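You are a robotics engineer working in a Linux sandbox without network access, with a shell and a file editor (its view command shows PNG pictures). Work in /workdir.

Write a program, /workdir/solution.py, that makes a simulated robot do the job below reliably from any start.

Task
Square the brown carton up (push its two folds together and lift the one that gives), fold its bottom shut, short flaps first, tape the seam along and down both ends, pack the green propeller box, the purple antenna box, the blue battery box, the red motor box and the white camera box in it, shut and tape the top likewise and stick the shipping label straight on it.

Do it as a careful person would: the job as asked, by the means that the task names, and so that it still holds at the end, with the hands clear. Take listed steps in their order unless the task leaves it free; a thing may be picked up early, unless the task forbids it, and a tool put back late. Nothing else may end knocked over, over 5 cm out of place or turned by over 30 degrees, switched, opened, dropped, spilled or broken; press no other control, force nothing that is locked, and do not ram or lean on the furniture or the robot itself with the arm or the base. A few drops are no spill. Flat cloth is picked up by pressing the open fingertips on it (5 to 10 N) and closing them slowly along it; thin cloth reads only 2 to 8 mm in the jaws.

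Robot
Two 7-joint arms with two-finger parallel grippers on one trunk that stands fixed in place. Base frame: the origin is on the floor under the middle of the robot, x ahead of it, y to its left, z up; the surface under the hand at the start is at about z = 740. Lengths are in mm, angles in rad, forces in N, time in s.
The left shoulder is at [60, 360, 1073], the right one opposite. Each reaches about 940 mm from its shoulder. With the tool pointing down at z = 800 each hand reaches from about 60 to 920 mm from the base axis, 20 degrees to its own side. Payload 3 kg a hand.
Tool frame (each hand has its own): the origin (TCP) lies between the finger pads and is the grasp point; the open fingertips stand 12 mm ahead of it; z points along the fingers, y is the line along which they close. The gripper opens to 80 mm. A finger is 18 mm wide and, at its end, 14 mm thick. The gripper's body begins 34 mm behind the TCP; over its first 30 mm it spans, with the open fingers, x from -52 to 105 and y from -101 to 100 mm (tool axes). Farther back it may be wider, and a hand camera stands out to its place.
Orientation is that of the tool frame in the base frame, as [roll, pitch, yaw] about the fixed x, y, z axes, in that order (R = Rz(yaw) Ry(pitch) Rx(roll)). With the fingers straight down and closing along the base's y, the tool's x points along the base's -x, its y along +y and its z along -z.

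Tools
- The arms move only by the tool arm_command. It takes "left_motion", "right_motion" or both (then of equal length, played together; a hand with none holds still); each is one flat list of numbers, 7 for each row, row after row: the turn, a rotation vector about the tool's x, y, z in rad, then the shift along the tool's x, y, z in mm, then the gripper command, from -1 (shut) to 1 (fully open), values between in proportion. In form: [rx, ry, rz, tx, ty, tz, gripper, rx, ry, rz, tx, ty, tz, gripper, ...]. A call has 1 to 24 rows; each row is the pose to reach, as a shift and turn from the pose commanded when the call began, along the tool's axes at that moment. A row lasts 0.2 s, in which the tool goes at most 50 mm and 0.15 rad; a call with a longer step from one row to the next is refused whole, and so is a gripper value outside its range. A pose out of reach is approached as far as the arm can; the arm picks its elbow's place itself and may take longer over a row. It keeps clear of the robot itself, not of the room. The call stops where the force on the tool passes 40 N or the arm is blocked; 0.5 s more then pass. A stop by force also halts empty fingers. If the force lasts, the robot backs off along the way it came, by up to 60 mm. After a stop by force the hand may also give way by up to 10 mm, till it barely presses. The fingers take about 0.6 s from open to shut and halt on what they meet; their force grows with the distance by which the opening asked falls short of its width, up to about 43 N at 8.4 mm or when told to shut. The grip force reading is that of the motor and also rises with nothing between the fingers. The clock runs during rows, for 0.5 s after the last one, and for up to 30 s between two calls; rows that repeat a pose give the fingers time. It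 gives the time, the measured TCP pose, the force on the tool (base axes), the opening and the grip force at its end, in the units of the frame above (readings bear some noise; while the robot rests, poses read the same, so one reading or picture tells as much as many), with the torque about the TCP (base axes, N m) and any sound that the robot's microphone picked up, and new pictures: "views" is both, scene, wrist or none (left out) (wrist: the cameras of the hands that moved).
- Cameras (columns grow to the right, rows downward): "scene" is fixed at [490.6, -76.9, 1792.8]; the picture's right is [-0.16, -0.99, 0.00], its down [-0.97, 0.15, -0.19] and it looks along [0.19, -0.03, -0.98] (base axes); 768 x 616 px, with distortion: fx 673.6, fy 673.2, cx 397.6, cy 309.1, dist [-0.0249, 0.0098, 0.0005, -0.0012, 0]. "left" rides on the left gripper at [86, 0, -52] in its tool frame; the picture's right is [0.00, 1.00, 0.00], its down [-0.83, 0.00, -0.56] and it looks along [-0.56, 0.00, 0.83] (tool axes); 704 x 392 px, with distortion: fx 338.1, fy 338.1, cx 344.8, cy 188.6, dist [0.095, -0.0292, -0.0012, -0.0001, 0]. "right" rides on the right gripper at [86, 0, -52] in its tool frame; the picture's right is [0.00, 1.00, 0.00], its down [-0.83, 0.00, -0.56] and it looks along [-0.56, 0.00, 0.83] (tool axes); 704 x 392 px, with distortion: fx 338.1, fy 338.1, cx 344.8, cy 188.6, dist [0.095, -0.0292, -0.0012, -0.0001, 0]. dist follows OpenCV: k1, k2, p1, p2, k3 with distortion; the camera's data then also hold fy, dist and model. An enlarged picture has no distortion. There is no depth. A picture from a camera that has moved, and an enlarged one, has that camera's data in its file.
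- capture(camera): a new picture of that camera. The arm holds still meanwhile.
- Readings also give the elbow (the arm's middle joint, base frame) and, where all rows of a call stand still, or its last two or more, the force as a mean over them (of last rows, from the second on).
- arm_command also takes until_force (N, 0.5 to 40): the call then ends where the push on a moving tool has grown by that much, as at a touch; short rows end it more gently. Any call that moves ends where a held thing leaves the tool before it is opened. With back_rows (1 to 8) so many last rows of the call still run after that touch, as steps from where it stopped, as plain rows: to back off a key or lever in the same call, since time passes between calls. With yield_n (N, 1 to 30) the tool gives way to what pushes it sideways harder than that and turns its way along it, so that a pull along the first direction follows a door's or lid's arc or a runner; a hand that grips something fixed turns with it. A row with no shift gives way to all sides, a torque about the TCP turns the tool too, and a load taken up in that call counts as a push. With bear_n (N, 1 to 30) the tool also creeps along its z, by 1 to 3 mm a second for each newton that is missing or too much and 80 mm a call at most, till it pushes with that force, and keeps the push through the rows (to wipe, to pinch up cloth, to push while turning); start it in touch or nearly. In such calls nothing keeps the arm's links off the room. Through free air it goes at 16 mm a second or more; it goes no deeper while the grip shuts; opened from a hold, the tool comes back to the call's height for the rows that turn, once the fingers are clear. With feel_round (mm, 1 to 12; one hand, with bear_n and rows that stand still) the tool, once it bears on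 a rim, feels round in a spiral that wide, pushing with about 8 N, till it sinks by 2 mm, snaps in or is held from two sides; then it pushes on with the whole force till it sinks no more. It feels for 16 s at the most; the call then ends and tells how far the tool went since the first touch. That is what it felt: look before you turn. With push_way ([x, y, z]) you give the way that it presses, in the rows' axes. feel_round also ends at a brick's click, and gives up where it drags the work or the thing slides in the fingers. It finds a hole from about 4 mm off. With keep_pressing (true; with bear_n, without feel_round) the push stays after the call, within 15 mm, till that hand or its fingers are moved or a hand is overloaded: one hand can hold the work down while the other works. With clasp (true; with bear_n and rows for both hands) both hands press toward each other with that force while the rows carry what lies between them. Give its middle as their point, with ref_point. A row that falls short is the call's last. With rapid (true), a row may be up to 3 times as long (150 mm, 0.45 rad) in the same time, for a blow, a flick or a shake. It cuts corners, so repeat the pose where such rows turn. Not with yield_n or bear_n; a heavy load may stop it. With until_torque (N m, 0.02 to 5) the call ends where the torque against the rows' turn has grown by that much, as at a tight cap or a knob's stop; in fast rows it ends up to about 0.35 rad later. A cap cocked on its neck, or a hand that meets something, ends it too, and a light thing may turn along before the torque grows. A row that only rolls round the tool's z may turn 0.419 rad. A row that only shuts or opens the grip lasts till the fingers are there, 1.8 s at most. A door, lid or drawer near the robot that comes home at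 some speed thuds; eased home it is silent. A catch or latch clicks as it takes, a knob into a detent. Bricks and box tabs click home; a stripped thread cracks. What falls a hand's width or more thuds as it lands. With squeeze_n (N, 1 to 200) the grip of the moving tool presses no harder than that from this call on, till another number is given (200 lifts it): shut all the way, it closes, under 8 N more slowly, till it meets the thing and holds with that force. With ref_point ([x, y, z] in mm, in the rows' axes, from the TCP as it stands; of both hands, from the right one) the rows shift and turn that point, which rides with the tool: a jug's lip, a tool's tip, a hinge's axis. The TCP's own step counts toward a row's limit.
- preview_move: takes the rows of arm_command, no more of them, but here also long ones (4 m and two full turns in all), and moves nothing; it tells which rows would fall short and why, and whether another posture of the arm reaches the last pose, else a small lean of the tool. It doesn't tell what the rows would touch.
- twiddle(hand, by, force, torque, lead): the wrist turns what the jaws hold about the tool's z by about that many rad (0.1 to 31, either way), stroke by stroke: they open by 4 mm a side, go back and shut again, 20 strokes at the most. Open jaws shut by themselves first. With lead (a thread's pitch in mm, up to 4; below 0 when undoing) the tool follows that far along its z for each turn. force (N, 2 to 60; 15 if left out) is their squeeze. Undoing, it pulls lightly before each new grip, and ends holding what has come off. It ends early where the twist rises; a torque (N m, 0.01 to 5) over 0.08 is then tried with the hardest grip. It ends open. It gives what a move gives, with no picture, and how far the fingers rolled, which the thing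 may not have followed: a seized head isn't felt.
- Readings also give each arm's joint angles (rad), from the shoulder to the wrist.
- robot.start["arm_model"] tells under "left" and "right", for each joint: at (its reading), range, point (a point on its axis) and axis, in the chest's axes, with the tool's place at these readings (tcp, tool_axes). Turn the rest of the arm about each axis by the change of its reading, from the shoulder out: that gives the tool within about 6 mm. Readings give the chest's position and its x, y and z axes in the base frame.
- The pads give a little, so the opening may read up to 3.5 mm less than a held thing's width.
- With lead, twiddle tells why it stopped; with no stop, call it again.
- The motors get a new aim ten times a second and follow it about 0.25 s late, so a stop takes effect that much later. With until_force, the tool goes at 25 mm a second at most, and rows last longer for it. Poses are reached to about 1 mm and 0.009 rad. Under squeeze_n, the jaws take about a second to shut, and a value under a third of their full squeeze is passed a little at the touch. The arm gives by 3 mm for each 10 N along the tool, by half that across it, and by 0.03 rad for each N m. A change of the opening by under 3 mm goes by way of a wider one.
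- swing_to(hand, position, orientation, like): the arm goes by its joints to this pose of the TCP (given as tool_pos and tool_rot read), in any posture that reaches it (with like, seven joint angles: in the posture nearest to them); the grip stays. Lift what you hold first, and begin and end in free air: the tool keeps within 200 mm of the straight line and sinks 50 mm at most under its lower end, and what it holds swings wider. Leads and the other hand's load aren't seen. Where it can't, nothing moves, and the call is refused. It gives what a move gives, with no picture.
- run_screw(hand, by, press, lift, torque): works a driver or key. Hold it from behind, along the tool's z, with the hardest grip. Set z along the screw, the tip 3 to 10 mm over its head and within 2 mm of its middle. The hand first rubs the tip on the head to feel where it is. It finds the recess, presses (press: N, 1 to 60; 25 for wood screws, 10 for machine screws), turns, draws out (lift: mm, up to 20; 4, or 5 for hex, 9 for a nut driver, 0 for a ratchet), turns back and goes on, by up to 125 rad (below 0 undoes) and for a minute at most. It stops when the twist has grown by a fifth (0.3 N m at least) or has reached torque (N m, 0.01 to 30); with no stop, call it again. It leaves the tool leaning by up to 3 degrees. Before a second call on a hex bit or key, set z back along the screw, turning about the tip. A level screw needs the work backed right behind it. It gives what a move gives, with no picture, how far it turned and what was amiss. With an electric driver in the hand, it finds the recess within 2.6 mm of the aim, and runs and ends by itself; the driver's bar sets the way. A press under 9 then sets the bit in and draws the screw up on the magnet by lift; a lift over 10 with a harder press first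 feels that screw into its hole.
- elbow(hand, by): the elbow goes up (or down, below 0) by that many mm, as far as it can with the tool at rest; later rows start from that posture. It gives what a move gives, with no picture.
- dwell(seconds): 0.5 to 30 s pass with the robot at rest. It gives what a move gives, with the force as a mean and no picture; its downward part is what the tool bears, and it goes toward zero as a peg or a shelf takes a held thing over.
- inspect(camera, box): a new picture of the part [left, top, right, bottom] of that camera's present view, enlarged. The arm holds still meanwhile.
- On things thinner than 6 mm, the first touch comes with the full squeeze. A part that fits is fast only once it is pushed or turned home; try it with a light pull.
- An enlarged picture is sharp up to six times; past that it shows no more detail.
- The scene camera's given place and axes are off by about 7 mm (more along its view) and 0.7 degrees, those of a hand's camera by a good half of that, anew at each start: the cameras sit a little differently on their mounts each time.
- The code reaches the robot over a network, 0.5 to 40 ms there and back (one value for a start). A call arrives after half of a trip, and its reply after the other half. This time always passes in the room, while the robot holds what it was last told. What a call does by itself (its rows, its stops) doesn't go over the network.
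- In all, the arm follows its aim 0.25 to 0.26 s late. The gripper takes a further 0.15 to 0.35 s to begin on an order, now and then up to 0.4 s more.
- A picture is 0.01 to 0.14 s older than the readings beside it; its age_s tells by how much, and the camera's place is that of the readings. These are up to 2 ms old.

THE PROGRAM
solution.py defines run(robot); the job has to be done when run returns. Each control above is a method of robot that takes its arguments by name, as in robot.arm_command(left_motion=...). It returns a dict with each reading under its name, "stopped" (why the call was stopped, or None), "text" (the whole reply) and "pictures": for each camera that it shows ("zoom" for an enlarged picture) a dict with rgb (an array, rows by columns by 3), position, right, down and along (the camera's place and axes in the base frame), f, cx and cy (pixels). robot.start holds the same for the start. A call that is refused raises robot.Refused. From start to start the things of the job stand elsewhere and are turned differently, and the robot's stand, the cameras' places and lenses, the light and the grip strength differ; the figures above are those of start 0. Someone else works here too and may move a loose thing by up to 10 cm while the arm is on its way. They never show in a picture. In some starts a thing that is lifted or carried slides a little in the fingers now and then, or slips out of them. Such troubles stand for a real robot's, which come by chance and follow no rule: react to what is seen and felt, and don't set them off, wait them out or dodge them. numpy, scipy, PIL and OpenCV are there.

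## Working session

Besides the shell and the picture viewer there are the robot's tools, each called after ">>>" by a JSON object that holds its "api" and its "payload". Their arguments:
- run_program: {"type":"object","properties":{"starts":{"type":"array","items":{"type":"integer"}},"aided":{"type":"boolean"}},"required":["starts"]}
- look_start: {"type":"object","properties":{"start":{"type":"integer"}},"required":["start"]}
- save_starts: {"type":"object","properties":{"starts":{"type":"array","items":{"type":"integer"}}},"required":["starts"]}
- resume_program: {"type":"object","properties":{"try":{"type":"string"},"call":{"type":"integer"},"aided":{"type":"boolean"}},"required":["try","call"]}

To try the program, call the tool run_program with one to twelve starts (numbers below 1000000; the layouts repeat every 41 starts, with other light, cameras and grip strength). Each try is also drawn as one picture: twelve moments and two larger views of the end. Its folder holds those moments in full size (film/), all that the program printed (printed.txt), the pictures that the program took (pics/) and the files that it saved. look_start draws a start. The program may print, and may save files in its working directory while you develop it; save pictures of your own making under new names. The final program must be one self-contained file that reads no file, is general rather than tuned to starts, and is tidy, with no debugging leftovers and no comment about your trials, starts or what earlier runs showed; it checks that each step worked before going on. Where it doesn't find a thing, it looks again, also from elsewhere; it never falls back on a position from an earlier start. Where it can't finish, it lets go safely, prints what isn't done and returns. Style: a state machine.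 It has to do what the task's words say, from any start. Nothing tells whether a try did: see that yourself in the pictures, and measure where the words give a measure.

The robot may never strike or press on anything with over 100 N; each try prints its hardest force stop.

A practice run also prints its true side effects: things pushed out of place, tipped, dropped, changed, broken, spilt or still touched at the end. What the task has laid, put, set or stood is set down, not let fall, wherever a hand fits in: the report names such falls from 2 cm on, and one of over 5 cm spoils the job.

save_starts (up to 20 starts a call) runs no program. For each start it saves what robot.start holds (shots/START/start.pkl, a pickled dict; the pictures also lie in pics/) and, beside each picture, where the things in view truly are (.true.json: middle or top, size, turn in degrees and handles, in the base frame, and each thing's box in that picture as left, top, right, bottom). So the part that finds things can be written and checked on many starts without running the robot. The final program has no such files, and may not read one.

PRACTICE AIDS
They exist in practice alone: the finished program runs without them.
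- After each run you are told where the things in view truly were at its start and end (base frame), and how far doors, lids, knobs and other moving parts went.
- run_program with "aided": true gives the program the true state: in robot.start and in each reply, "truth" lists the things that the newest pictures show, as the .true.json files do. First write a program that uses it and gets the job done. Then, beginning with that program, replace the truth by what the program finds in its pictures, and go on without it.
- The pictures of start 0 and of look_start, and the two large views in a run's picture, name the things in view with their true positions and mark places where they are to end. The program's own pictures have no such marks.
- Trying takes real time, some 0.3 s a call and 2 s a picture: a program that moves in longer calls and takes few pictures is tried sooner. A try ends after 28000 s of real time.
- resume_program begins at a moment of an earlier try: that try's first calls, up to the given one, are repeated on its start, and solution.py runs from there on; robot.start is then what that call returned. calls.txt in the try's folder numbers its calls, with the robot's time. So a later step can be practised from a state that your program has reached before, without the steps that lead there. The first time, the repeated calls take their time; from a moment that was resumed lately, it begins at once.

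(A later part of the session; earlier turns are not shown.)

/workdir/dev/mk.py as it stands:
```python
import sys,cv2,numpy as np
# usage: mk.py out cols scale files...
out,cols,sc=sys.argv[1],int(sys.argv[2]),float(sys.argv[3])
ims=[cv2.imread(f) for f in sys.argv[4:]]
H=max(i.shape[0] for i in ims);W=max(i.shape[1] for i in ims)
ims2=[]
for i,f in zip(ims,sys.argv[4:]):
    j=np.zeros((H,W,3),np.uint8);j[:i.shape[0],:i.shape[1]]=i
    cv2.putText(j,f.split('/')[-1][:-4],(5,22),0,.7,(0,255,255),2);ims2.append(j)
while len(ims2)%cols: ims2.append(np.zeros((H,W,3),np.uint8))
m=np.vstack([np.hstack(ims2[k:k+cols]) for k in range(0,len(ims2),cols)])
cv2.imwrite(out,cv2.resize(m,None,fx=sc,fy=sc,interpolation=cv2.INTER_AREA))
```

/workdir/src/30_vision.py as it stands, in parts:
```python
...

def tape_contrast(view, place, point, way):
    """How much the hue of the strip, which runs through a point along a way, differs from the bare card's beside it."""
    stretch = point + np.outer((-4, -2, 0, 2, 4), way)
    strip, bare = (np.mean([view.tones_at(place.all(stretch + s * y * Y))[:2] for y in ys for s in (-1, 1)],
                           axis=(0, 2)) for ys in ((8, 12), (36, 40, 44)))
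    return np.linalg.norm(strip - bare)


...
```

>>> {"api": "run_program", "payload": {"starts": [247,246,252,256,258,263,268,269,272,273,274,276]}}

```text
start 247: the program ran to its end; ended at 1046 s after 556 calls; force stops 0; side effects: purple antenna box was let fall 2 cm into its place; picture: runs/083_start247/film.png
truly, at the start (base frame, mm): brown carton middle [740.0, -272.0, 742.0], turned -98.0 degrees; green propeller box middle [738.0, -28.0, 752.0], turned -83.0 degrees; brown carton inside top [696.0, -266.0, 818.0], turned -98.0 degrees; purple antenna box middle [760.0, 58.0, 753.0], turned 87.0 degrees; blue battery box middle [705.0, -115.0, 756.0], turned -105.0 degrees; red motor box middle [645.0, -3.0, 757.0], turned 93.0 degrees; white camera box middle [583.0, -107.0, 756.0], turned -114.0 degrees; shipping label middle [837.0, -40.0, 815.0], turned -93.0 degrees; brown carton back bottom flap middle [632.0, -409.0, 751.0], turned to 0.0 degrees (shut 90.0, open 0.0); brown carton front bottom flap middle [652.0, -260.0, 742.0], turned to 0.0 degrees (shut 90.0, open 0.0); brown carton back wall middle [720.0, -421.0, 751.0], turned to 178.0 degrees (shut 90.0, open 0.0); brown carton left bottom flap middle [660.0, -231.0, 748.0], turned to 0.0 degrees (shut 90.0, open 0.0); brown carton left wall middle [744.0, -243.0, 748.0], turned to 2.0 degrees (shut 90.0, open 0.0); brown carton back top flap middle [808.0, -433.0, 751.0], turned to 0.0 degrees (shut 90.0, open 0.0); red tape gun middle [736.0, -587.0, 769.0], turned -15.0 degrees
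truly, at the end (base frame, mm): brown carton middle [503.0, -127.0, 792.0], turned 28.0 degrees; shipping label middle [523.0, -162.0, 845.0], turned -63.0 degrees; red tape gun middle [742.0, -586.0, 769.0], turned -15.0 degrees; brown carton back top flap middle [563.0, -227.0, 843.0], turned to 89.7 degrees (shut 90.0, open 0.0); brown carton left top flap middle [480.0, -224.0, 839.0], turned to 89.7 degrees (shut 90.0, open 0.0)
truly, parts that move: brown carton back bottom flap turns from 90 (shut) to 0 (open) degrees: 0 at the start, -1.4 to 90.4 on the way, 90 at the end; brown carton front bottom flap turns from 90 (shut) to 0 (open) degrees: 0 at the start, -1.5 to 90.4 on the way, 90 at the end; brown carton back wall turns from 90 (shut) to 0 (open) degrees: 178 at the start, 78.4 to 178 on the way, 92.6 at the end; brown carton left bottom flap turns from 90 (shut) to 0 (open) degrees: 0 at the start, 0 to 172 on the way, 89.7 at the end; brown carton left wall turns from 90 (shut) to 0 (open) degrees: 2 at the start, 2 to 101.6 on the way, 87.4 at the end; brown carton back top flap turns from 90 (shut) to 0 (open) degrees: 0 at the start, -87 to 90.4 on the way, 89.7 at the end; brown carton right bottom flap turns from 90 (shut) to 0 (open) degrees: -0 at the start, -0 to 172 on the way, 89.7 at the end; brown carton right wall turns from 90 (shut) to 0 (open) degrees: 2 at the start, 2 to 101.6 on the way, 87.4 at the end
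clear: stopped in row 2 (left hand): the held thing left the tool; the commanded pose is now the measured one
pack: stopped in row 4 (left hand): the held thing left the tool; the commanded pose is now the measured one
The job is done.
end t 1046 calls 556

start 246: the program ran to its end; ended at 936 s after 503 calls; force stops 0; side effects: none; picture: runs/083_start246/film.png
truly, at the start (base frame, mm): brown carton middle [650.0, -162.0, 742.0], turned -128.0 degrees; green propeller box middle [511.0, 104.0, 752.0], turned -103.0 degrees; brown carton inside top [615.0, -135.0, 818.0], turned -128.0 degrees; purple antenna box middle [674.0, 130.0, 753.0], turned -96.0 degrees; blue battery box middle [669.0, 35.0, 756.0], turned 96.0 degrees; red motor box middle [537.0, 28.0, 757.0], turned -108.0 degrees; white camera box middle [785.0, 22.0, 756.0], turned -177.0 degrees; shipping label middle [879.0, 70.0, 815.0], turned -98.0 degrees; brown carton back top flap middle [629.0, -335.0, 751.0], turned to 0.0 degrees (shut 90.0, open 0.0); brown carton back wall middle [559.0, -281.0, 751.0], turned to 178.0 degrees (shut 90.0, open 0.0); folded orange t-shirt middle [735.0, 353.0, 792.0], turned -90.0 degrees; folded orange t-shirt middle [735.0, 348.0, 771.0], turned -89.0 degrees; brown carton back bottom flap middle [488.0, -226.0, 751.0], turned to 0.0 degrees (shut 90.0, open 0.0); brown carton front top flap middle [721.0, -216.0, 742.0], turned to 0.0 degrees (shut 90.0, open 0.0); folded orange t-shirt middle [735.0, 354.0, 750.0], turned -91.0 degrees; red tape gun middle [689.0, -536.0, 769.0], turned 8.0 degrees
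truly, at the end (base frame, mm): brown carton middle [494.0, -53.0, 792.0], turned 32.0 degrees; shipping label middle [522.0, -82.0, 845.0], turned -59.0 degrees; red tape gun middle [691.0, -535.0, 769.0], turned 8.0 degrees; folded orange t-shirt middle [735.0, 353.0, 792.0], turned -90.0 degrees; folded orange t-shirt middle [735.0, 348.0, 771.0], turned -89.0 degrees; folded orange t-shirt middle [735.0, 354.0, 750.0], turned -91.0 degrees
truly, parts that move: brown carton back top flap turns from 90 (shut) to 0 (open) degrees: 0 at the start, -87.1 to 90.3 on the way, 89.7 at the end; brown carton back wall turns from 90 (shut) to 0 (open) degrees: 178 at the start, 76.4 to 178 on the way, 92.6 at the end; brown carton back bottom flap turns from 90 (shut) to 0 (open) degrees: 0 at the start, -0.5 to 90.4 on the way, 90 at the end; brown carton front top flap turns from 90 (shut) to 0 (open) degrees: 0 at the start, -86.6 to 90.1 on the way, 90 at the end; brown carton right wall turns from 90 (shut) to 0 (open) degrees: 2 at the start, 2 to 103.6 on the way, 87.4 at the end; brown carton right top flap turns from 90 (shut) to 0 (open) degrees: -0 at the start, -0 to 90.5 on the way, 89.7 at the end; brown carton right bottom flap turns from 90 (shut) to 0 (open) degrees: -0 at the start, -0 to 172 on the way, 89.7 at the end; brown carton left bottom flap turns from 90 (shut) to 0 (open) degrees: 0 at the start, 0 to 172 on the way, 89.7 at the end
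pack: stopped in row 3 (left hand): the held thing left the tool; the commanded pose is now the measured one
The job is done.
end t 936 calls 503

start 252: the program ran to its end; ended at 1160 s after 626 calls; force stops 0; side effects: green propeller box was let fall 3 cm into its place; picture: runs/083_start252/film.png
truly, at the start (base frame, mm): green propeller box middle [786.0, -232.0, 752.0], turned 6.0 degrees; brown carton inside top [598.0, -229.0, 818.0], turned 176.0 degrees; purple antenna box middle [767.0, 82.0, 753.0], turned 96.0 degrees; blue battery box middle [721.0, -19.0, 756.0], turned -106.0 degrees; red motor box middle [544.0, -91.0, 757.0], turned 87.0 degrees; white camera box middle [615.0, 46.0, 756.0], turned -76.0 degrees; shipping label middle [854.0, -23.0, 815.0], turned -91.0 degrees; brown carton back wall middle [446.0, -264.0, 751.0], turned to 178.0 degrees (shut 90.0, open 0.0); brown carton back top flap middle [440.0, -352.0, 751.0], turned to 0.0 degrees (shut 90.0, open 0.0); brown carton left wall middle [625.0, -275.0, 748.0], turned to 2.0 degrees (shut 90.0, open 0.0); brown carton front top flap middle [589.0, -362.0, 742.0], turned to 0.0 degrees (shut 90.0, open 0.0); brown carton left top flap middle [620.0, -360.0, 748.0], turned to 0.0 degrees (shut 90.0, open 0.0); brown carton back bottom flap middle [452.0, -175.0, 751.0], turned to 0.0 degrees (shut 90.0, open 0.0); brown carton front bottom flap middle [601.0, -185.0, 742.0], turned to 0.0 degrees (shut 90.0, open 0.0); brown carton left bottom flap middle [631.0, -191.0, 748.0], turned to 0.0 degrees (shut 90.0, open 0.0); red tape gun middle [671.0, -642.0, 769.0], turned 11.0 degrees
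truly, at the end (base frame, mm): brown carton middle [502.0, -130.0, 792.0], turned 30.0 degrees; shipping label middle [522.0, -163.0, 845.0], turned -60.0 degrees; red tape gun middle [675.0, -641.0, 769.0], turned 11.0 degrees; brown carton left top flap middle [482.0, -228.0, 839.0], turned to 89.7 degrees (shut 90.0, open 0.0); brown carton back top flap middle [564.0, -227.0, 843.0], turned to 89.7 degrees (shut 90.0, open 0.0)
truly, parts that move: brown carton back wall turns from 90 (shut) to 0 (open) degrees: 178 at the start, 75.5 to 178 on the way, 92.6 at the end; brown carton back top flap turns from 90 (shut) to 0 (open) degrees: 0 at the start, -86.9 to 90.1 on the way, 89.7 at the end; brown carton left wall turns from 90 (shut) to 0 (open) degrees: 2 at the start, 2 to 104.5 on the way, 87.4 at the end; brown carton front top flap turns from 90 (shut) to 0 (open) degrees: 0 at the start, -87.8 to 90.1 on the way, 90 at the end; brown carton left top flap turns from 90 (shut) to 0 (open) degrees: 0 at the start, 0 to 89.8 on the way, 89.7 at the end; brown carton back bottom flap turns from 90 (shut) to 0 (open) degrees: 0 at the start, -0.4 to 90.4 on the way, 90 at the end; brown carton front bottom flap turns from 90 (shut) to 0 (open) degrees: 0 at the start, 0 to 90.4 on the way, 90 at the end; brown carton left bottom flap turns from 90 (shut) to 0 (open) degrees: 0 at the start, 0 to 172 on the way, 89.7 at the end
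take_gun: stopped in row 12 (right hand): the held thing left the tool; the commanded pose is now the measured one
take_gun: stopped in row 8 (right hand): the held thing left the tool; the commanded pose is now the measured one
The job is done.
end t 1160 calls 626

start 256: the program ran to its end; ended at 841 s after 463 calls; force stops 0; side effects: green propeller box was let fall 2 cm into its place; picture: runs/083_start256/film.png
truly, at the start (base frame, mm): brown carton middle [606.0, -146.0, 742.0], turned -83.0 degrees; green propeller box middle [439.0, 158.0, 752.0], turned -68.0 degrees; brown carton inside top [562.0, -151.0, 818.0], turned -83.0 degrees; purple antenna box middle [574.0, 217.0, 753.0], turned 83.0 degrees; blue battery box middle [684.0, 34.0, 756.0], turned 32.0 degrees; red motor box middle [686.0, 132.0, 757.0], turned 99.0 degrees; white camera box middle [535.0, 108.0, 756.0], turned 104.0 degrees; shipping label middle [799.0, 154.0, 815.0], turned -75.0 degrees; folded orange t-shirt middle [685.0, 403.0, 792.0], turned -90.0 degrees; brown carton left bottom flap middle [519.0, -126.0, 748.0], turned to 0.0 degrees (shut 90.0, open 0.0); brown carton front bottom flap middle [518.0, -156.0, 742.0], turned to 0.0 degrees (shut 90.0, open 0.0); folded orange t-shirt middle [685.0, 398.0, 771.0], turned -89.0 degrees; brown carton back bottom flap middle [536.0, -305.0, 751.0], turned to 0.0 degrees (shut 90.0, open 0.0); brown carton left wall middle [603.0, -116.0, 748.0], turned to 2.0 degrees (shut 90.0, open 0.0); brown carton back wall middle [624.0, -295.0, 751.0], turned to 178.0 degrees (shut 90.0, open 0.0); folded orange t-shirt middle [685.0, 404.0, 750.0], turned -91.0 degrees
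truly, at the end (base frame, mm): brown carton middle [492.0, -36.0, 792.0], turned 32.0 degrees; shipping label middle [515.0, -65.0, 845.0], turned -58.0 degrees; folded orange t-shirt middle [685.0, 403.0, 792.0], turned -90.0 degrees; folded orange t-shirt middle [685.0, 398.0, 771.0], turned -89.0 degrees; red tape gun middle [682.0, -511.0, 769.0], turned 8.0 degrees; folded orange t-shirt middle [685.0, 404.0, 750.0], turned -91.0 degrees
truly, parts that move: brown carton left bottom flap turns from 90 (shut) to 0 (open) degrees: 0 at the start, 0 to 172 on the way, 89.7 at the end; brown carton front bottom flap turns from 90 (shut) to 0 (open) degrees: 0 at the start, 0 to 90.4 on the way, 90 at the end; brown carton back bottom flap turns from 90 (shut) to 0 (open) degrees: 0 at the start, 0 to 90.3 on the way, 90 at the end; brown carton left wall turns from 90 (shut) to 0 (open) degrees: 2 at the start, 2 to 105.1 on the way, 87.4 at the end; brown carton back wall turns from 90 (shut) to 0 (open) degrees: 178 at the start, 74.9 to 178 on the way, 92.6 at the end; brown carton right bottom flap turns from 90 (shut) to 0 (open) degrees: -0 at the start, -0 to 172 on the way, 89.7 at the end; brown carton right wall turns from 90 (shut) to 0 (open) degrees: 2 at the start, 2 to 105.1 on the way, 87.4 at the end; brown carton back top flap turns from 90 (shut) to 0 (open) degrees: 0 at the start, -84.3 to 90 on the way, 89.7 at the end
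The job is done.
end t 841 calls 463

start 258: the program ran to its end; ended at 963 s after 518 calls; force stops 0; side effects: none; picture: runs/083_start258/film.png
truly, at the start (base frame, mm): brown carton middle [770.0, -203.0, 742.0], turned -93.0 degrees; green propeller box middle [754.0, 2.0, 752.0], turned -86.0 degrees; brown carton inside top [725.0, -201.0, 818.0], turned -93.0 degrees; purple antenna box middle [502.0, -27.0, 753.0], turned -13.0 degrees; blue battery box middle [567.0, 115.0, 756.0], turned 83.0 degrees; red motor box middle [744.0, 128.0, 757.0], turned 155.0 degrees; white camera box middle [642.0, 25.0, 756.0], turned 75.0 degrees; shipping label middle [886.0, 39.0, 815.0], turned -116.0 degrees; folded orange t-shirt middle [735.0, 303.0, 792.0], turned -90.0 degrees; folded orange t-shirt middle [735.0, 298.0, 771.0], turned -89.0 degrees; folded orange t-shirt middle [735.0, 303.0, 750.0], turned -91.0 degrees; brown carton back bottom flap middle [674.0, -348.0, 751.0], turned to 0.0 degrees (shut 90.0, open 0.0); brown carton right bottom flap middle [676.0, -379.0, 744.0], turned to -0.0 degrees (shut 90.0, open 0.0); brown carton front bottom flap middle [681.0, -199.0, 742.0], turned to 0.0 degrees (shut 90.0, open 0.0); brown carton back wall middle [763.0, -352.0, 751.0], turned to 178.0 degrees (shut 90.0, open 0.0); brown carton left bottom flap middle [686.0, -169.0, 748.0], turned to 0.0 degrees (shut 90.0, open 0.0)
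truly, at the end (base frame, mm): brown carton middle [503.0, -95.0, 792.0], turned 29.0 degrees; shipping label middle [525.0, -127.0, 845.0], turned -61.0 degrees; red tape gun middle [720.0, -586.0, 769.0], turned 5.0 degrees; folded orange t-shirt middle [735.0, 303.0, 792.0], turned -90.0 degrees; folded orange t-shirt middle [735.0, 298.0, 771.0], turned -89.0 degrees
truly, parts that move: brown carton back bottom flap turns from 90 (shut) to 0 (open) degrees: 0 at the start, -0.5 to 90.4 on the way, 90 at the end; brown carton right bottom flap turns from 90 (shut) to 0 (open) degrees: -0 at the start, -0 to 172 on the way, 89.7 at the end; brown carton front bottom flap turns from 90 (shut) to 0 (open) degrees: 0 at the start, 0 to 90.4 on the way, 90 at the end; brown carton back wall turns from 90 (shut) to 0 (open) degrees: 178 at the start, 76.1 to 178 on the way, 92.6 at the end; brown carton left bottom flap turns from 90 (shut) to 0 (open) degrees: 0 at the start, 0 to 172 on the way, 89.7 at the end; brown carton right wall turns from 90 (shut) to 0 (open) degrees: 2 at the start, 2 to 103.9 on the way, 87.4 at the end; brown carton left wall turns from 90 (shut) to 0 (open) degrees: 2 at the start, 2 to 103.9 on the way, 87.4 at the end; brown carton back top flap turns from 90 (shut) to 0 (open) degrees: 0 at the start, -87.6 to 90.1 on the way, 89.7 at the end
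pack: stopped in row 3 (left hand): the held thing left the tool; the commanded pose is now the measured one
The job is done.
end t 962 calls 518

start 263: the program ran to its end; ended at 990 s after 550 calls; force stops 0; side effects: none; picture: runs/083_start263/film.png
truly, at the start (base frame, mm): brown carton middle [580.0, -109.0, 742.0], turned -110.0 degrees; green propeller box middle [504.0, 88.0, 752.0], turned -18.0 degrees; brown carton inside top [538.0, -93.0, 818.0], turned -110.0 degrees; purple antenna box middle [589.0, 206.0, 753.0], turned -1.0 degrees; blue battery box middle [767.0, 91.0, 756.0], turned -18.0 degrees; red motor box middle [648.0, 109.0, 757.0], turned -122.0 degrees; white camera box middle [525.0, 191.0, 756.0], turned 155.0 degrees; shipping label middle [841.0, 127.0, 815.0], turned -92.0 degrees; brown carton back bottom flap middle [445.0, -219.0, 751.0], turned to 0.0 degrees (shut 90.0, open 0.0); brown carton back wall middle [528.0, -249.0, 751.0], turned to 178.0 degrees (shut 90.0, open 0.0); brown carton front bottom flap middle [497.0, -78.0, 742.0], turned to 0.0 degrees (shut 90.0, open 0.0); brown carton left bottom flap middle [511.0, -51.0, 748.0], turned to 0.0 degrees (shut 90.0, open 0.0); brown carton left wall middle [591.0, -80.0, 748.0], turned to 2.0 degrees (shut 90.0, open 0.0); folded orange t-shirt middle [685.0, 403.0, 792.0], turned -90.0 degrees; brown carton back top flap middle [612.0, -280.0, 751.0], turned to 0.0 degrees (shut 90.0, open 0.0); folded orange t-shirt middle [685.0, 398.0, 771.0], turned -89.0 degrees
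truly, at the end (base frame, mm): brown carton middle [505.0, -108.0, 792.0], turned 29.0 degrees; shipping label middle [529.0, -142.0, 845.0], turned -61.0 degrees; folded orange t-shirt middle [685.0, 403.0, 792.0], turned -90.0 degrees; folded orange t-shirt middle [685.0, 398.0, 771.0], turned -89.0 degrees; folded orange t-shirt middle [685.0, 404.0, 750.0], turned -91.0 degrees
truly, parts that move: brown carton back bottom flap turns from 90 (shut) to 0 (open) degrees: 0 at the start, 0 to 90.4 on the way, 90 at the end; brown carton back wall turns from 90 (shut) to 0 (open) degrees: 178 at the start, 74.4 to 178 on the way, 92.3 at the end; brown carton front bottom flap turns from 90 (shut) to 0 (open) degrees: 0 at the start, 0 to 90.4 on the way, 90 at the end; brown carton left bottom flap turns from 90 (shut) to 0 (open) degrees: 0 at the start, 0 to 172 on the way, 89.7 at the end; brown carton left wall turns from 90 (shut) to 0 (open) degrees: 2 at the start, 2 to 105.6 on the way, 87.7 at the end; brown carton back top flap turns from 90 (shut) to 0 (open) degrees: 0 at the start, -87.5 to 90 on the way, 89.7 at the end; brown carton front top flap turns from 90 (shut) to 0 (open) degrees: 0 at the start, -89.3 to 90 on the way, 90 at the end; brown carton left top flap turns from 90 (shut) to 0 (open) degrees: 0 at the start, 0 to 89.7 on the way, 89.7 at the end
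The job is done.
end t 990 calls 550

start 268: the program ran to its end; ended at 1066 s after 579 calls; force stops 0; side effects: green propeller box was let fall 2 cm into its place; purple antenna box was let fall 2 cm into its place; picture: runs/083_start268/film.png
truly, at the start (base frame, mm): brown carton middle [555.0, -149.0, 742.0], turned -48.0 degrees; green propeller box middle [492.0, 54.0, 752.0], turned -16.0 degrees; brown carton inside top [522.0, -179.0, 818.0], turned -48.0 degrees; purple antenna box middle [607.0, 144.0, 753.0], turned -126.0 degrees; blue battery box middle [661.0, 44.0, 756.0], turned 28.0 degrees; red motor box middle [792.0, -2.0, 757.0], turned 172.0 degrees; white camera box middle [468.0, 191.0, 756.0], turned -151.0 degrees; shipping label middle [752.0, 138.0, 815.0], turned -93.0 degrees; folded orange t-shirt middle [685.0, 403.0, 792.0], turned -90.0 degrees; label feeder middle [785.0, 136.0, 777.0], turned -93.0 degrees; folded orange t-shirt middle [685.0, 398.0, 771.0], turned -89.0 degrees; folded orange t-shirt middle [685.0, 404.0, 750.0], turned -91.0 degrees; brown carton back bottom flap middle [588.0, -320.0, 751.0], turned to 0.0 degrees (shut 90.0, open 0.0); brown carton front bottom flap middle [488.0, -208.0, 742.0], turned to 0.0 degrees (shut 90.0, open 0.0); brown carton left bottom flap middle [471.0, -183.0, 748.0], turned to 0.0 degrees (shut 90.0, open 0.0); brown carton back wall middle [654.0, -261.0, 751.0], turned to 178.0 degrees (shut 90.0, open 0.0)
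truly, at the end (base frame, mm): brown carton middle [496.0, -22.0, 792.0], turned 32.0 degrees; shipping label middle [526.0, -53.0, 845.0], turned -58.0 degrees; folded orange t-shirt middle [685.0, 403.0, 792.0], turned -90.0 degrees; folded orange t-shirt middle [685.0, 398.0, 771.0], turned -89.0 degrees; folded orange t-shirt middle [685.0, 404.0, 750.0], turned -91.0 degrees; red tape gun middle [698.0, -498.0, 769.0], turned 0.0 degrees
truly, parts that move: brown carton back bottom flap turns from 90 (shut) to 0 (open) degrees: 0 at the start, -0.3 to 90.4 on the way, 90 at the end; brown carton front bottom flap turns from 90 (shut) to 0 (open) degrees: 0 at the start, 0 to 90.4 on the way, 90 at the end; brown carton left bottom flap turns from 90 (shut) to 0 (open) degrees: 0 at the start, 0 to 172 on the way, 89.7 at the end; brown carton back wall turns from 90 (shut) to 0 (open) degrees: 178 at the start, 77.6 to 178 on the way, 92.5 at the end; brown carton left wall turns from 90 (shut) to 0 (open) degrees: 2 at the start, 2 to 102.4 on the way, 87.5 at the end; brown carton right bottom flap turns from 90 (shut) to 0 (open) degrees: -0 at the start, -0 to 172 on the way, 89.7 at the end; brown carton right wall turns from 90 (shut) to 0 (open) degrees: 2 at the start, 2 to 102.4 on the way, 87.5 at the end; brown carton left top flap turns from 90 (shut) to 0 (open) degrees: 0 at the start, 0 to 90.8 on the way, 89.8 at the end
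The job is done.
end t 1066 calls 578

start 269: the program ran to its end; ended at 1198 s after 661 calls; force stops 0; side effects: green propeller box was let fall 2 cm into its place; picture: runs/083_start269/film.png
truly, at the start (base frame, mm): brown carton middle [610.0, -185.0, 742.0], turned -72.0 degrees; green propeller box middle [662.0, 89.0, 752.0], turned -117.0 degrees; brown carton inside top [567.0, -199.0, 818.0], turned -72.0 degrees; purple antenna box middle [615.0, 187.0, 753.0], turned 83.0 degrees; blue battery box middle [633.0, -9.0, 756.0], turned 40.0 degrees; red motor box middle [547.0, 70.0, 757.0], turned -77.0 degrees; white camera box middle [550.0, -27.0, 756.0], turned 96.0 degrees; shipping label middle [808.0, 70.0, 815.0], turned -86.0 degrees; folded orange t-shirt middle [685.0, 353.0, 792.0], turned -90.0 degrees; folded orange t-shirt middle [685.0, 348.0, 771.0], turned -89.0 degrees; brown carton back bottom flap middle [570.0, -355.0, 751.0], turned to 0.0 degrees (shut 90.0, open 0.0); brown carton front bottom flap middle [525.0, -212.0, 742.0], turned to 0.0 degrees (shut 90.0, open 0.0); brown carton left bottom flap middle [520.0, -182.0, 748.0], turned to 0.0 degrees (shut 90.0, open 0.0); brown carton back wall middle [655.0, -328.0, 751.0], turned to 178.0 degrees (shut 90.0, open 0.0); brown carton left wall middle [601.0, -157.0, 748.0], turned to 2.0 degrees (shut 90.0, open 0.0); label feeder middle [841.0, 73.0, 777.0], turned -86.0 degrees
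truly, at the end (base frame, mm): brown carton middle [513.0, -72.0, 792.0], turned 31.0 degrees; shipping label middle [538.0, -104.0, 845.0], turned -59.0 degrees; red tape gun middle [607.0, -527.0, 769.0], turned 15.0 degrees; folded orange t-shirt middle [685.0, 353.0, 792.0], turned -90.0 degrees; folded orange t-shirt middle [685.0, 348.0, 771.0], turned -89.0 degrees
truly, parts that move: brown carton back bottom flap turns from 90 (shut) to 0 (open) degrees: 0 at the start, -0.1 to 90.4 on the way, 90 at the end; brown carton front bottom flap turns from 90 (shut) to 0 (open) degrees: 0 at the start, 0 to 90.4 on the way, 90 at the end; brown carton left bottom flap turns from 90 (shut) to 0 (open) degrees: 0 at the start, 0 to 172 on the way, 89.7 at the end; brown carton back wall turns from 90 (shut) to 0 (open) degrees: 178 at the start, 78.3 to 178 on the way, 92.6 at the end; brown carton left wall turns from 90 (shut) to 0 (open) degrees: 2 at the start, 2 to 101.7 on the way, 87.4 at the end; brown carton right bottom flap turns from 90 (shut) to 0 (open) degrees: -0 at the start, -0 to 172 on the way, 89.7 at the end; brown carton right wall turns from 90 (shut) to 0 (open) degrees: 2 at the start, 2 to 101.7 on the way, 87.4 at the end; brown carton back top flap turns from 90 (shut) to 0 (open) degrees: 0 at the start, -87.5 to 90.3 on the way, 89.7 at the end
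clear: something is in the way of the fingers
clear: stopped in row 15 (left hand): the held thing left the tool; the commanded pose is now the measured one
take_gun: stopped in row 10 (right hand): the held thing left the tool; the commanded pose is now the measured one
take_gun: stopped in row 11 (right hand): the held thing left the tool; the commanded pose is now the measured one
The job is done.
end t 1198 calls 661

start 272: the program ran to its end; ended at 1218 s after 664 calls; force stops 0; side effects: none; picture: runs/083_start272/film.png
truly, at the start (base frame, mm): brown carton middle [562.0, -200.0, 742.0], turned -103.0 degrees; green propeller box middle [597.0, 97.0, 752.0], turned -101.0 degrees; brown carton inside top [519.0, -190.0, 818.0], turned -103.0 degrees; purple antenna box middle [679.0, 179.0, 753.0], turned 105.0 degrees; blue battery box middle [623.0, -10.0, 756.0], turned -147.0 degrees; red motor box middle [476.0, 39.0, 757.0], turned 124.0 degrees; white camera box middle [474.0, 144.0, 756.0], turned -16.0 degrees; shipping label middle [794.0, 99.0, 815.0], turned -115.0 degrees; brown carton back wall middle [529.0, -346.0, 751.0], turned to 178.0 degrees (shut 90.0, open 0.0); brown carton back bottom flap middle [442.0, -326.0, 751.0], turned to 0.0 degrees (shut 90.0, open 0.0); brown carton back top flap middle [615.0, -366.0, 751.0], turned to 0.0 degrees (shut 90.0, open 0.0); brown carton left wall middle [569.0, -171.0, 748.0], turned to 2.0 degrees (shut 90.0, open 0.0); brown carton front bottom flap middle [476.0, -180.0, 742.0], turned to 0.0 degrees (shut 90.0, open 0.0); brown carton front top flap middle [649.0, -220.0, 742.0], turned to 0.0 degrees (shut 90.0, open 0.0); brown carton left bottom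 flap middle [486.0, -152.0, 748.0], turned to 0.0 degrees (shut 90.0, open 0.0); brown carton left top flap middle [652.0, -190.0, 748.0], turned to 0.0 degrees (shut 90.0, open 0.0)
truly, at the end (base frame, mm): brown carton middle [496.0, -143.0, 792.0], turned 29.0 degrees; shipping label middle [514.0, -175.0, 845.0], turned -61.0 degrees; folded orange t-shirt middle [635.0, 353.0, 792.0], turned -90.0 degrees; folded orange t-shirt middle [635.0, 348.0, 771.0], turned -89.0 degrees; folded orange t-shirt middle [635.0, 354.0, 750.0], turned -91.0 degrees; brown carton left top flap middle [476.0, -241.0, 839.0], turned to 89.8 degrees (shut 90.0, open 0.0); brown carton back top flap middle [559.0, -241.0, 843.0], turned to 89.9 degrees (shut 90.0, open 0.0); brown carton back wall middle [578.0, -274.0, 792.0], turned to 92.6 degrees (shut 90.0, open 0.0)
truly, parts that move: brown carton back wall turns from 90 (shut) to 0 (open) degrees: 178 at the start, 75.7 to 178 on the way, 92.6 at the end; brown carton back bottom flap turns from 90 (shut) to 0 (open) degrees: 0 at the start, 0 to 90.4 on the way, 90 at the end; brown carton back top flap turns from 90 (shut) to 0 (open) degrees: 0 at the start, -88.7 to 90.4 on the way, 89.9 at the end; brown carton left wall turns from 90 (shut) to 0 (open) degrees: 2 at the start, 2 to 104.3 on the way, 87.4 at the end; brown carton front bottom flap turns from 90 (shut) to 0 (open) degrees: 0 at the start, 0 to 90.4 on the way, 90 at the end; brown carton front top flap turns from 90 (shut) to 0 (open) degrees: 0 at the start, -88.4 to 90.2 on the way, 90.1 at the end; brown carton left bottom flap turns from 90 (shut) to 0 (open) degrees: 0 at the start, 0 to 172 on the way, 89.7 at the end; brown carton left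 top flap turns from 90 (shut) to 0 (open) degrees: 0 at the start, 0 to 91.6 on the way, 89.8 at the end
The job is done.
end t 1218 calls 663

start 273: the program ran to its end; ended at 1072 s after 580 calls; force stops 0; side effects: purple antenna box was let fall 2 cm into its place; picture: runs/083_start273/film.png
truly, at the start (base frame, mm): brown carton middle [708.0, -175.0, 742.0], turned -89.0 degrees; green propeller box middle [796.0, 81.0, 752.0], turned -81.0 degrees; brown carton inside top [663.0, -176.0, 818.0], turned -89.0 degrees; purple antenna box middle [770.0, 167.0, 753.0], turned -46.0 degrees; blue battery box middle [674.0, 11.0, 756.0], turned -31.0 degrees; red motor box middle [547.0, 69.0, 757.0], turned 32.0 degrees; white camera box middle [639.0, 173.0, 756.0], turned 55.0 degrees; shipping label middle [905.0, 49.0, 815.0], turned -91.0 degrees; folded orange t-shirt middle [735.0, 353.0, 792.0], turned -90.0 degrees; brown carton back bottom flap middle [622.0, -327.0, 751.0], turned to 0.0 degrees (shut 90.0, open 0.0); folded orange t-shirt middle [735.0, 348.0, 771.0], turned -89.0 degrees; brown carton back wall middle [711.0, -325.0, 751.0], turned to 178.0 degrees (shut 90.0, open 0.0); red tape gun middle [649.0, -496.0, 769.0], turned -13.0 degrees; folded orange t-shirt middle [735.0, 354.0, 750.0], turned -91.0 degrees; brown carton front bottom flap middle [619.0, -177.0, 742.0], turned to 0.0 degrees (shut 90.0, open 0.0); brown carton left bottom flap middle [622.0, -147.0, 748.0], turned to 0.0 degrees (shut 90.0, open 0.0)
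truly, at the end (base frame, mm): brown carton middle [501.0, -23.0, 792.0], turned 31.0 degrees; shipping label middle [522.0, -57.0, 845.0], turned -60.0 degrees; red tape gun middle [652.0, -497.0, 769.0], turned -14.0 degrees; folded orange t-shirt middle [735.0, 353.0, 792.0], turned -90.0 degrees; folded orange t-shirt middle [735.0, 348.0, 771.0], turned -89.0 degrees; folded orange t-shirt middle [735.0, 354.0, 750.0], turned -91.0 degrees
truly, parts that move: brown carton back bottom flap turns from 90 (shut) to 0 (open) degrees: 0 at the start, 0 to 90.4 on the way, 90 at the end; brown carton back wall turns from 90 (shut) to 0 (open) degrees: 178 at the start, 74.3 to 178 on the way, 92.6 at the end; brown carton front bottom flap turns from 90 (shut) to 0 (open) degrees: 0 at the start, 0 to 90.4 on the way, 90 at the end; brown carton left bottom flap turns from 90 (shut) to 0 (open) degrees: 0 at the start, 0 to 172 on the way, 89.7 at the end; brown carton right bottom flap turns from 90 (shut) to 0 (open) degrees: -0 at the start, -0 to 172 on the way, 89.7 at the end; brown carton left wall turns from 90 (shut) to 0 (open) degrees: 2 at the start, 2 to 105.7 on the way, 87.4 at the end; brown carton left top flap turns from 90 (shut) to 0 (open) degrees: 0 at the start, 0 to 91.7 on the way, 89.7 at the end; brown carton back top flap turns from 90 (shut) to 0 (open) degrees: 0 at the start, -85.7 to 90.3 on the way, 89.7 at the end
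take_gun: stopped in row 12 (right hand): the held thing left the tool; the commanded pose is now the measured one
The job is done.
end t 1072 calls 579

start 274: the program ran to its end; ended at 872 s after 479 calls; force stops 0; side effects: none; picture: runs/083_start274/film.png
truly, at the start (base frame, mm): brown carton middle [711.0, -168.0, 742.0], turned -89.0 degrees; green propeller box middle [508.0, 73.0, 752.0], turned -146.0 degrees; brown carton inside top [667.0, -169.0, 818.0], turned -89.0 degrees; purple antenna box middle [576.0, 198.0, 753.0], turned -83.0 degrees; blue battery box middle [698.0, 67.0, 756.0], turned 141.0 degrees; red motor box middle [604.0, 4.0, 757.0], turned 118.0 degrees; white camera box middle [790.0, 227.0, 756.0], turned 113.0 degrees; shipping label middle [801.0, 124.0, 815.0], turned -91.0 degrees; folded orange t-shirt middle [685.0, 403.0, 792.0], turned -90.0 degrees; folded orange t-shirt middle [685.0, 398.0, 771.0], turned -89.0 degrees; folded orange t-shirt middle [685.0, 404.0, 750.0], turned -91.0 degrees; brown carton back bottom flap middle [626.0, -320.0, 751.0], turned to 0.0 degrees (shut 90.0, open 0.0); brown carton back wall middle [714.0, -318.0, 751.0], turned to 178.0 degrees (shut 90.0, open 0.0); brown carton front bottom flap middle [622.0, -170.0, 742.0], turned to 0.0 degrees (shut 90.0, open 0.0); brown carton left bottom flap middle [626.0, -140.0, 748.0], turned to 0.0 degrees (shut 90.0, open 0.0); brown carton left wall middle [710.0, -138.0, 748.0], turned to 2.0 degrees (shut 90.0, open 0.0)
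truly, at the end (base frame, mm): brown carton middle [498.0, -36.0, 792.0], turned 31.0 degrees; shipping label middle [530.0, -63.0, 845.0], turned -59.0 degrees; folded orange t-shirt middle [685.0, 403.0, 792.0], turned -90.0 degrees; folded orange t-shirt middle [685.0, 398.0, 771.0], turned -89.0 degrees; folded orange t-shirt middle [685.0, 404.0, 750.0], turned -91.0 degrees; red tape gun middle [725.0, -506.0, 769.0], turned 6.0 degrees
truly, parts that move: brown carton back bottom flap turns from 90 (shut) to 0 (open) degrees: 0 at the start, -0.3 to 90.4 on the way, 90 at the end; brown carton back wall turns from 90 (shut) to 0 (open) degrees: 178 at the start, 76.5 to 178 on the way, 92.6 at the end; brown carton front bottom flap turns from 90 (shut) to 0 (open) degrees: 0 at the start, 0 to 90.4 on the way, 90 at the end; brown carton left bottom flap turns from 90 (shut) to 0 (open) degrees: 0 at the start, 0 to 172 on the way, 89.7 at the end; brown carton left wall turns from 90 (shut) to 0 (open) degrees: 2 at the start, 2 to 103.5 on the way, 87.4 at the end; brown carton right bottom flap turns from 90 (shut) to 0 (open) degrees: -0 at the start, -0 to 172 on the way, 89.7 at the end; brown carton right wall turns from 90 (shut) to 0 (open) degrees: 2 at the start, 2 to 103.5 on the way, 87.4 at the end; brown carton left top flap turns from 90 (shut) to 0 (open) degrees: 0 at the start, 0 to 90.2 on the way, 89.8 at the end
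The job is done.
end t 872 calls 479

start 276: the program ran to its end; ended at 977 s after 531 calls; force stops 0; side effects: purple antenna box was let fall 2 cm into its place; picture: runs/083_start276/film.png
truly, at the start (base frame, mm): green propeller box middle [703.0, 35.0, 752.0], turned -104.0 degrees; brown carton inside top [723.0, -262.0, 818.0], turned 173.0 degrees; purple antenna box middle [688.0, 111.0, 753.0], turned -93.0 degrees; blue battery box middle [568.0, 59.0, 756.0], turned 100.0 degrees; red motor box middle [684.0, -40.0, 757.0], turned -10.0 degrees; white camera box middle [582.0, 131.0, 756.0], turned -121.0 degrees; shipping label middle [860.0, 13.0, 815.0], turned -75.0 degrees; folded orange t-shirt middle [735.0, 303.0, 792.0], turned -90.0 degrees; folded orange t-shirt middle [735.0, 298.0, 771.0], turned -89.0 degrees; folded orange t-shirt middle [735.0, 303.0, 750.0], turned -91.0 degrees; brown carton back wall middle [568.0, -287.0, 751.0], turned to 178.0 degrees (shut 90.0, open 0.0); brown carton back bottom flap middle [579.0, -199.0, 751.0], turned to 0.0 degrees (shut 90.0, open 0.0); brown carton back top flap middle [557.0, -375.0, 751.0], turned to 0.0 degrees (shut 90.0, open 0.0); brown carton left wall middle [747.0, -310.0, 748.0], turned to 2.0 degrees (shut 90.0, open 0.0); brown carton front bottom flap middle [728.0, -218.0, 742.0], turned to 0.0 degrees (shut 90.0, open 0.0); brown carton front top flap middle [706.0, -394.0, 742.0], turned to 0.0 degrees (shut 90.0, open 0.0)
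truly, at the end (base frame, mm): brown carton middle [502.0, -89.0, 792.0], turned 30.0 degrees; shipping label middle [520.0, -125.0, 845.0], turned -59.0 degrees; folded orange t-shirt middle [735.0, 303.0, 792.0], turned -90.0 degrees; red tape gun middle [737.0, -540.0, 769.0], turned 9.0 degrees; folded orange t-shirt middle [735.0, 298.0, 771.0], turned -89.0 degrees
truly, parts that move: brown carton back wall turns from 90 (shut) to 0 (open) degrees: 178 at the start, 74.7 to 178 on the way, 92.6 at the end; brown carton back bottom flap turns from 90 (shut) to 0 (open) degrees: 0 at the start, -0.1 to 90.4 on the way, 90 at the end; brown carton back top flap turns from 90 (shut) to 0 (open) degrees: 0 at the start, -87.2 to 90.1 on the way, 89.7 at the end; brown carton left wall turns from 90 (shut) to 0 (open) degrees: 2 at the start, 2 to 105.3 on the way, 87.4 at the end; brown carton front bottom flap turns from 90 (shut) to 0 (open) degrees: 0 at the start, 0 to 90.4 on the way, 90 at the end; brown carton front top flap turns from 90 (shut) to 0 (open) degrees: 0 at the start, -87.5 to 90.1 on the way, 90 at the end; brown carton right top flap turns from 90 (shut) to 0 (open) degrees: -0 at the start, -0 to 90.6 on the way, 89.7 at the end; brown carton right bottom flap turns from 90 (shut) to 0 (open) degrees: -0 at the start, -0 to 172 on the way, 89.7 at the end
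pack: stopped in row 7 (left hand): the held thing left the tool; the commanded pose is now the measured one
The job is done.
end t 977 calls 531
```

```bash
cd /workdir; python dev/mk.py /tmp/a.png 4 0.5 runs/083*/film/11_*; ls runs/083_start247 runs/083_start247/film; for d in runs/083*; do echo $d $(grep -c "STATE tape" $d/log.txt) $(grep tape_contrast $d/log.txt | tr -d '\n' | sed 's/tape_contrast//g'); done
```

```text
runs/083_start247:
calls.txt
film
film.png
log.txt
pics
printed.txt
solution.py
states.jsonl
truth.jsonl

runs/083_start247/film:
00_0s.png
01_37s.png
02_77s.png
03_113s.png
04_159s.png
05_228s.png
06_360s.png
07_497s.png
08_654s.png
09_768s.png
10_900s.png
11_1046s.png
runs/083_start246 2 0.40 0.29 0.14 0.10 0.19 0.44 0.55 0.71 0.92 0.90 0.92 0.97 0.99 1.20 1.12 1.05 0.25 0.13 0.10 0.22 0.27 0.90 0.95 1.05 0.95 0.92 0.91 0.97 1.00 1.40 1.26 1.09
runs/083_start247 2 0.77 0.63 0.41 0.13 0.17 0.49 0.59 0.56 1.29 1.30 1.23 1.33 1.38 1.43 1.32 1.22 0.70 0.54 0.26 0.11 0.24 0.72 0.68 0.72 1.27 1.25 1.19 1.30 1.30 1.38 1.35 1.12
runs/083_start252 2 0.67 0.59 0.38 0.11 0.22 0.48 0.60 0.63 1.27 1.25 1.22 1.32 1.32 1.42 1.27 1.21 0.61 0.49 0.22 0.14 0.31 0.72 0.77 0.66 1.31 1.25 1.24 1.30 1.33 1.45 1.43 1.27
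runs/083_start256 2 0.36 0.20 0.08 0.17 0.24 0.22 0.38 0.55 1.03 1.01 1.04 1.06 1.11 1.50 1.33 1.22 0.32 0.15 0.09 0.19 0.25 0.76 0.81 1.04 1.04 1.01 0.99 1.03 1.07 1.40 1.30 1.07
runs/083_start258 2 0.59 0.51 0.32 0.10 0.18 0.60 0.56 0.63 1.23 1.20 1.17 1.26 1.30 1.55 1.47 1.41 0.47 0.33 0.11 0.17 0.28 0.74 0.80 0.86 1.22 1.17 1.19 1.20 1.25 1.45 1.42 1.29
runs/083_start263 3 0.45 0.36 0.19 0.09 0.22 0.24 0.24 0.41 1.13 1.09 1.08 1.13 1.17 1.39 1.26 0.03 0.39 0.24 0.09 0.19 0.29 0.14 0.16 0.34 1.12 1.06 1.05 1.10 1.16 1.32 1.21 1.11 0.34 0.19 0.10 0.24 0.31 0.78 0.83 0.87 1.12 1.07 1.06 1.09 1.14 1.40 1.29 1.27
runs/083_start268 3 0.25 0.10 0.13 0.24 0.29 0.29 0.39 0.54 1.08 1.04 1.04 1.12 1.12 1.31 1.28 0.00 0.23 0.08 0.15 0.26 0.30 0.20 0.35 0.50 1.02 0.99 0.98 1.08 1.12 1.28 1.23 1.11 0.22 0.08 0.14 0.24 0.29 0.84 0.83 1.00 1.04 1.02 0.97 1.04 1.08 1.40 1.30 1.20
runs/083_start269 2 0.53 0.40 0.19 0.11 0.25 0.39 0.42 0.58 1.21 1.23 1.17 1.23 1.27 1.54 1.41 1.32 0.27 0.10 0.16 0.30 0.36 0.69 0.63 0.70 1.12 1.11 1.11 1.15 1.23 1.46 1.36 1.35
runs/083_start272 4 0.56 0.44 0.22 0.11 0.27 0.20 0.27 0.37 1.33 1.36 1.31 1.36 1.40 1.51 1.39 0.02 0.54 0.40 0.18 0.14 0.28 0.18 0.25 0.32 1.32 1.28 1.27 1.34 1.37 1.54 1.37 0.03 0.52 0.37 0.16 0.15 0.30 0.14 0.22 0.29 1.32 1.31 1.26 1.33 1.37 1.50 1.37 1.33 0.45 0.29 0.09 0.24 0.35 0.64 0.76 0.89 1.28 1.27 1.25 1.31 1.34 1.46 1.44 1.32
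runs/083_start273 2 0.66 0.48 0.23 0.10 0.23 0.66 0.81 0.93 1.12 1.12 1.15 1.19 1.21 1.23 1.21 1.20 0.72 0.58 0.34 0.08 0.20 0.88 0.89 0.92 1.13 1.10 1.10 1.14 1.16 1.51 1.43 1.28
runs/083_start274 2 0.41 0.19 0.11 0.27 0.36 0.41 0.49 0.58 1.30 1.28 1.29 1.34 1.40 1.47 1.38 1.30 0.28 0.08 0.20 0.33 0.39 0.66 0.66 0.78 1.24 1.24 1.18 1.29 1.31 1.42 1.31 1.30
runs/083_start276 2 0.63 0.53 0.35 0.12 0.15 0.52 0.62 0.64 1.09 1.06 1.05 1.11 1.14 1.38 1.29 1.18 0.52 0.37 0.15 0.12 0.23 0.86 0.92 1.04 1.07 1.05 1.07 1.11 1.13 1.43 1.32 1.21
```

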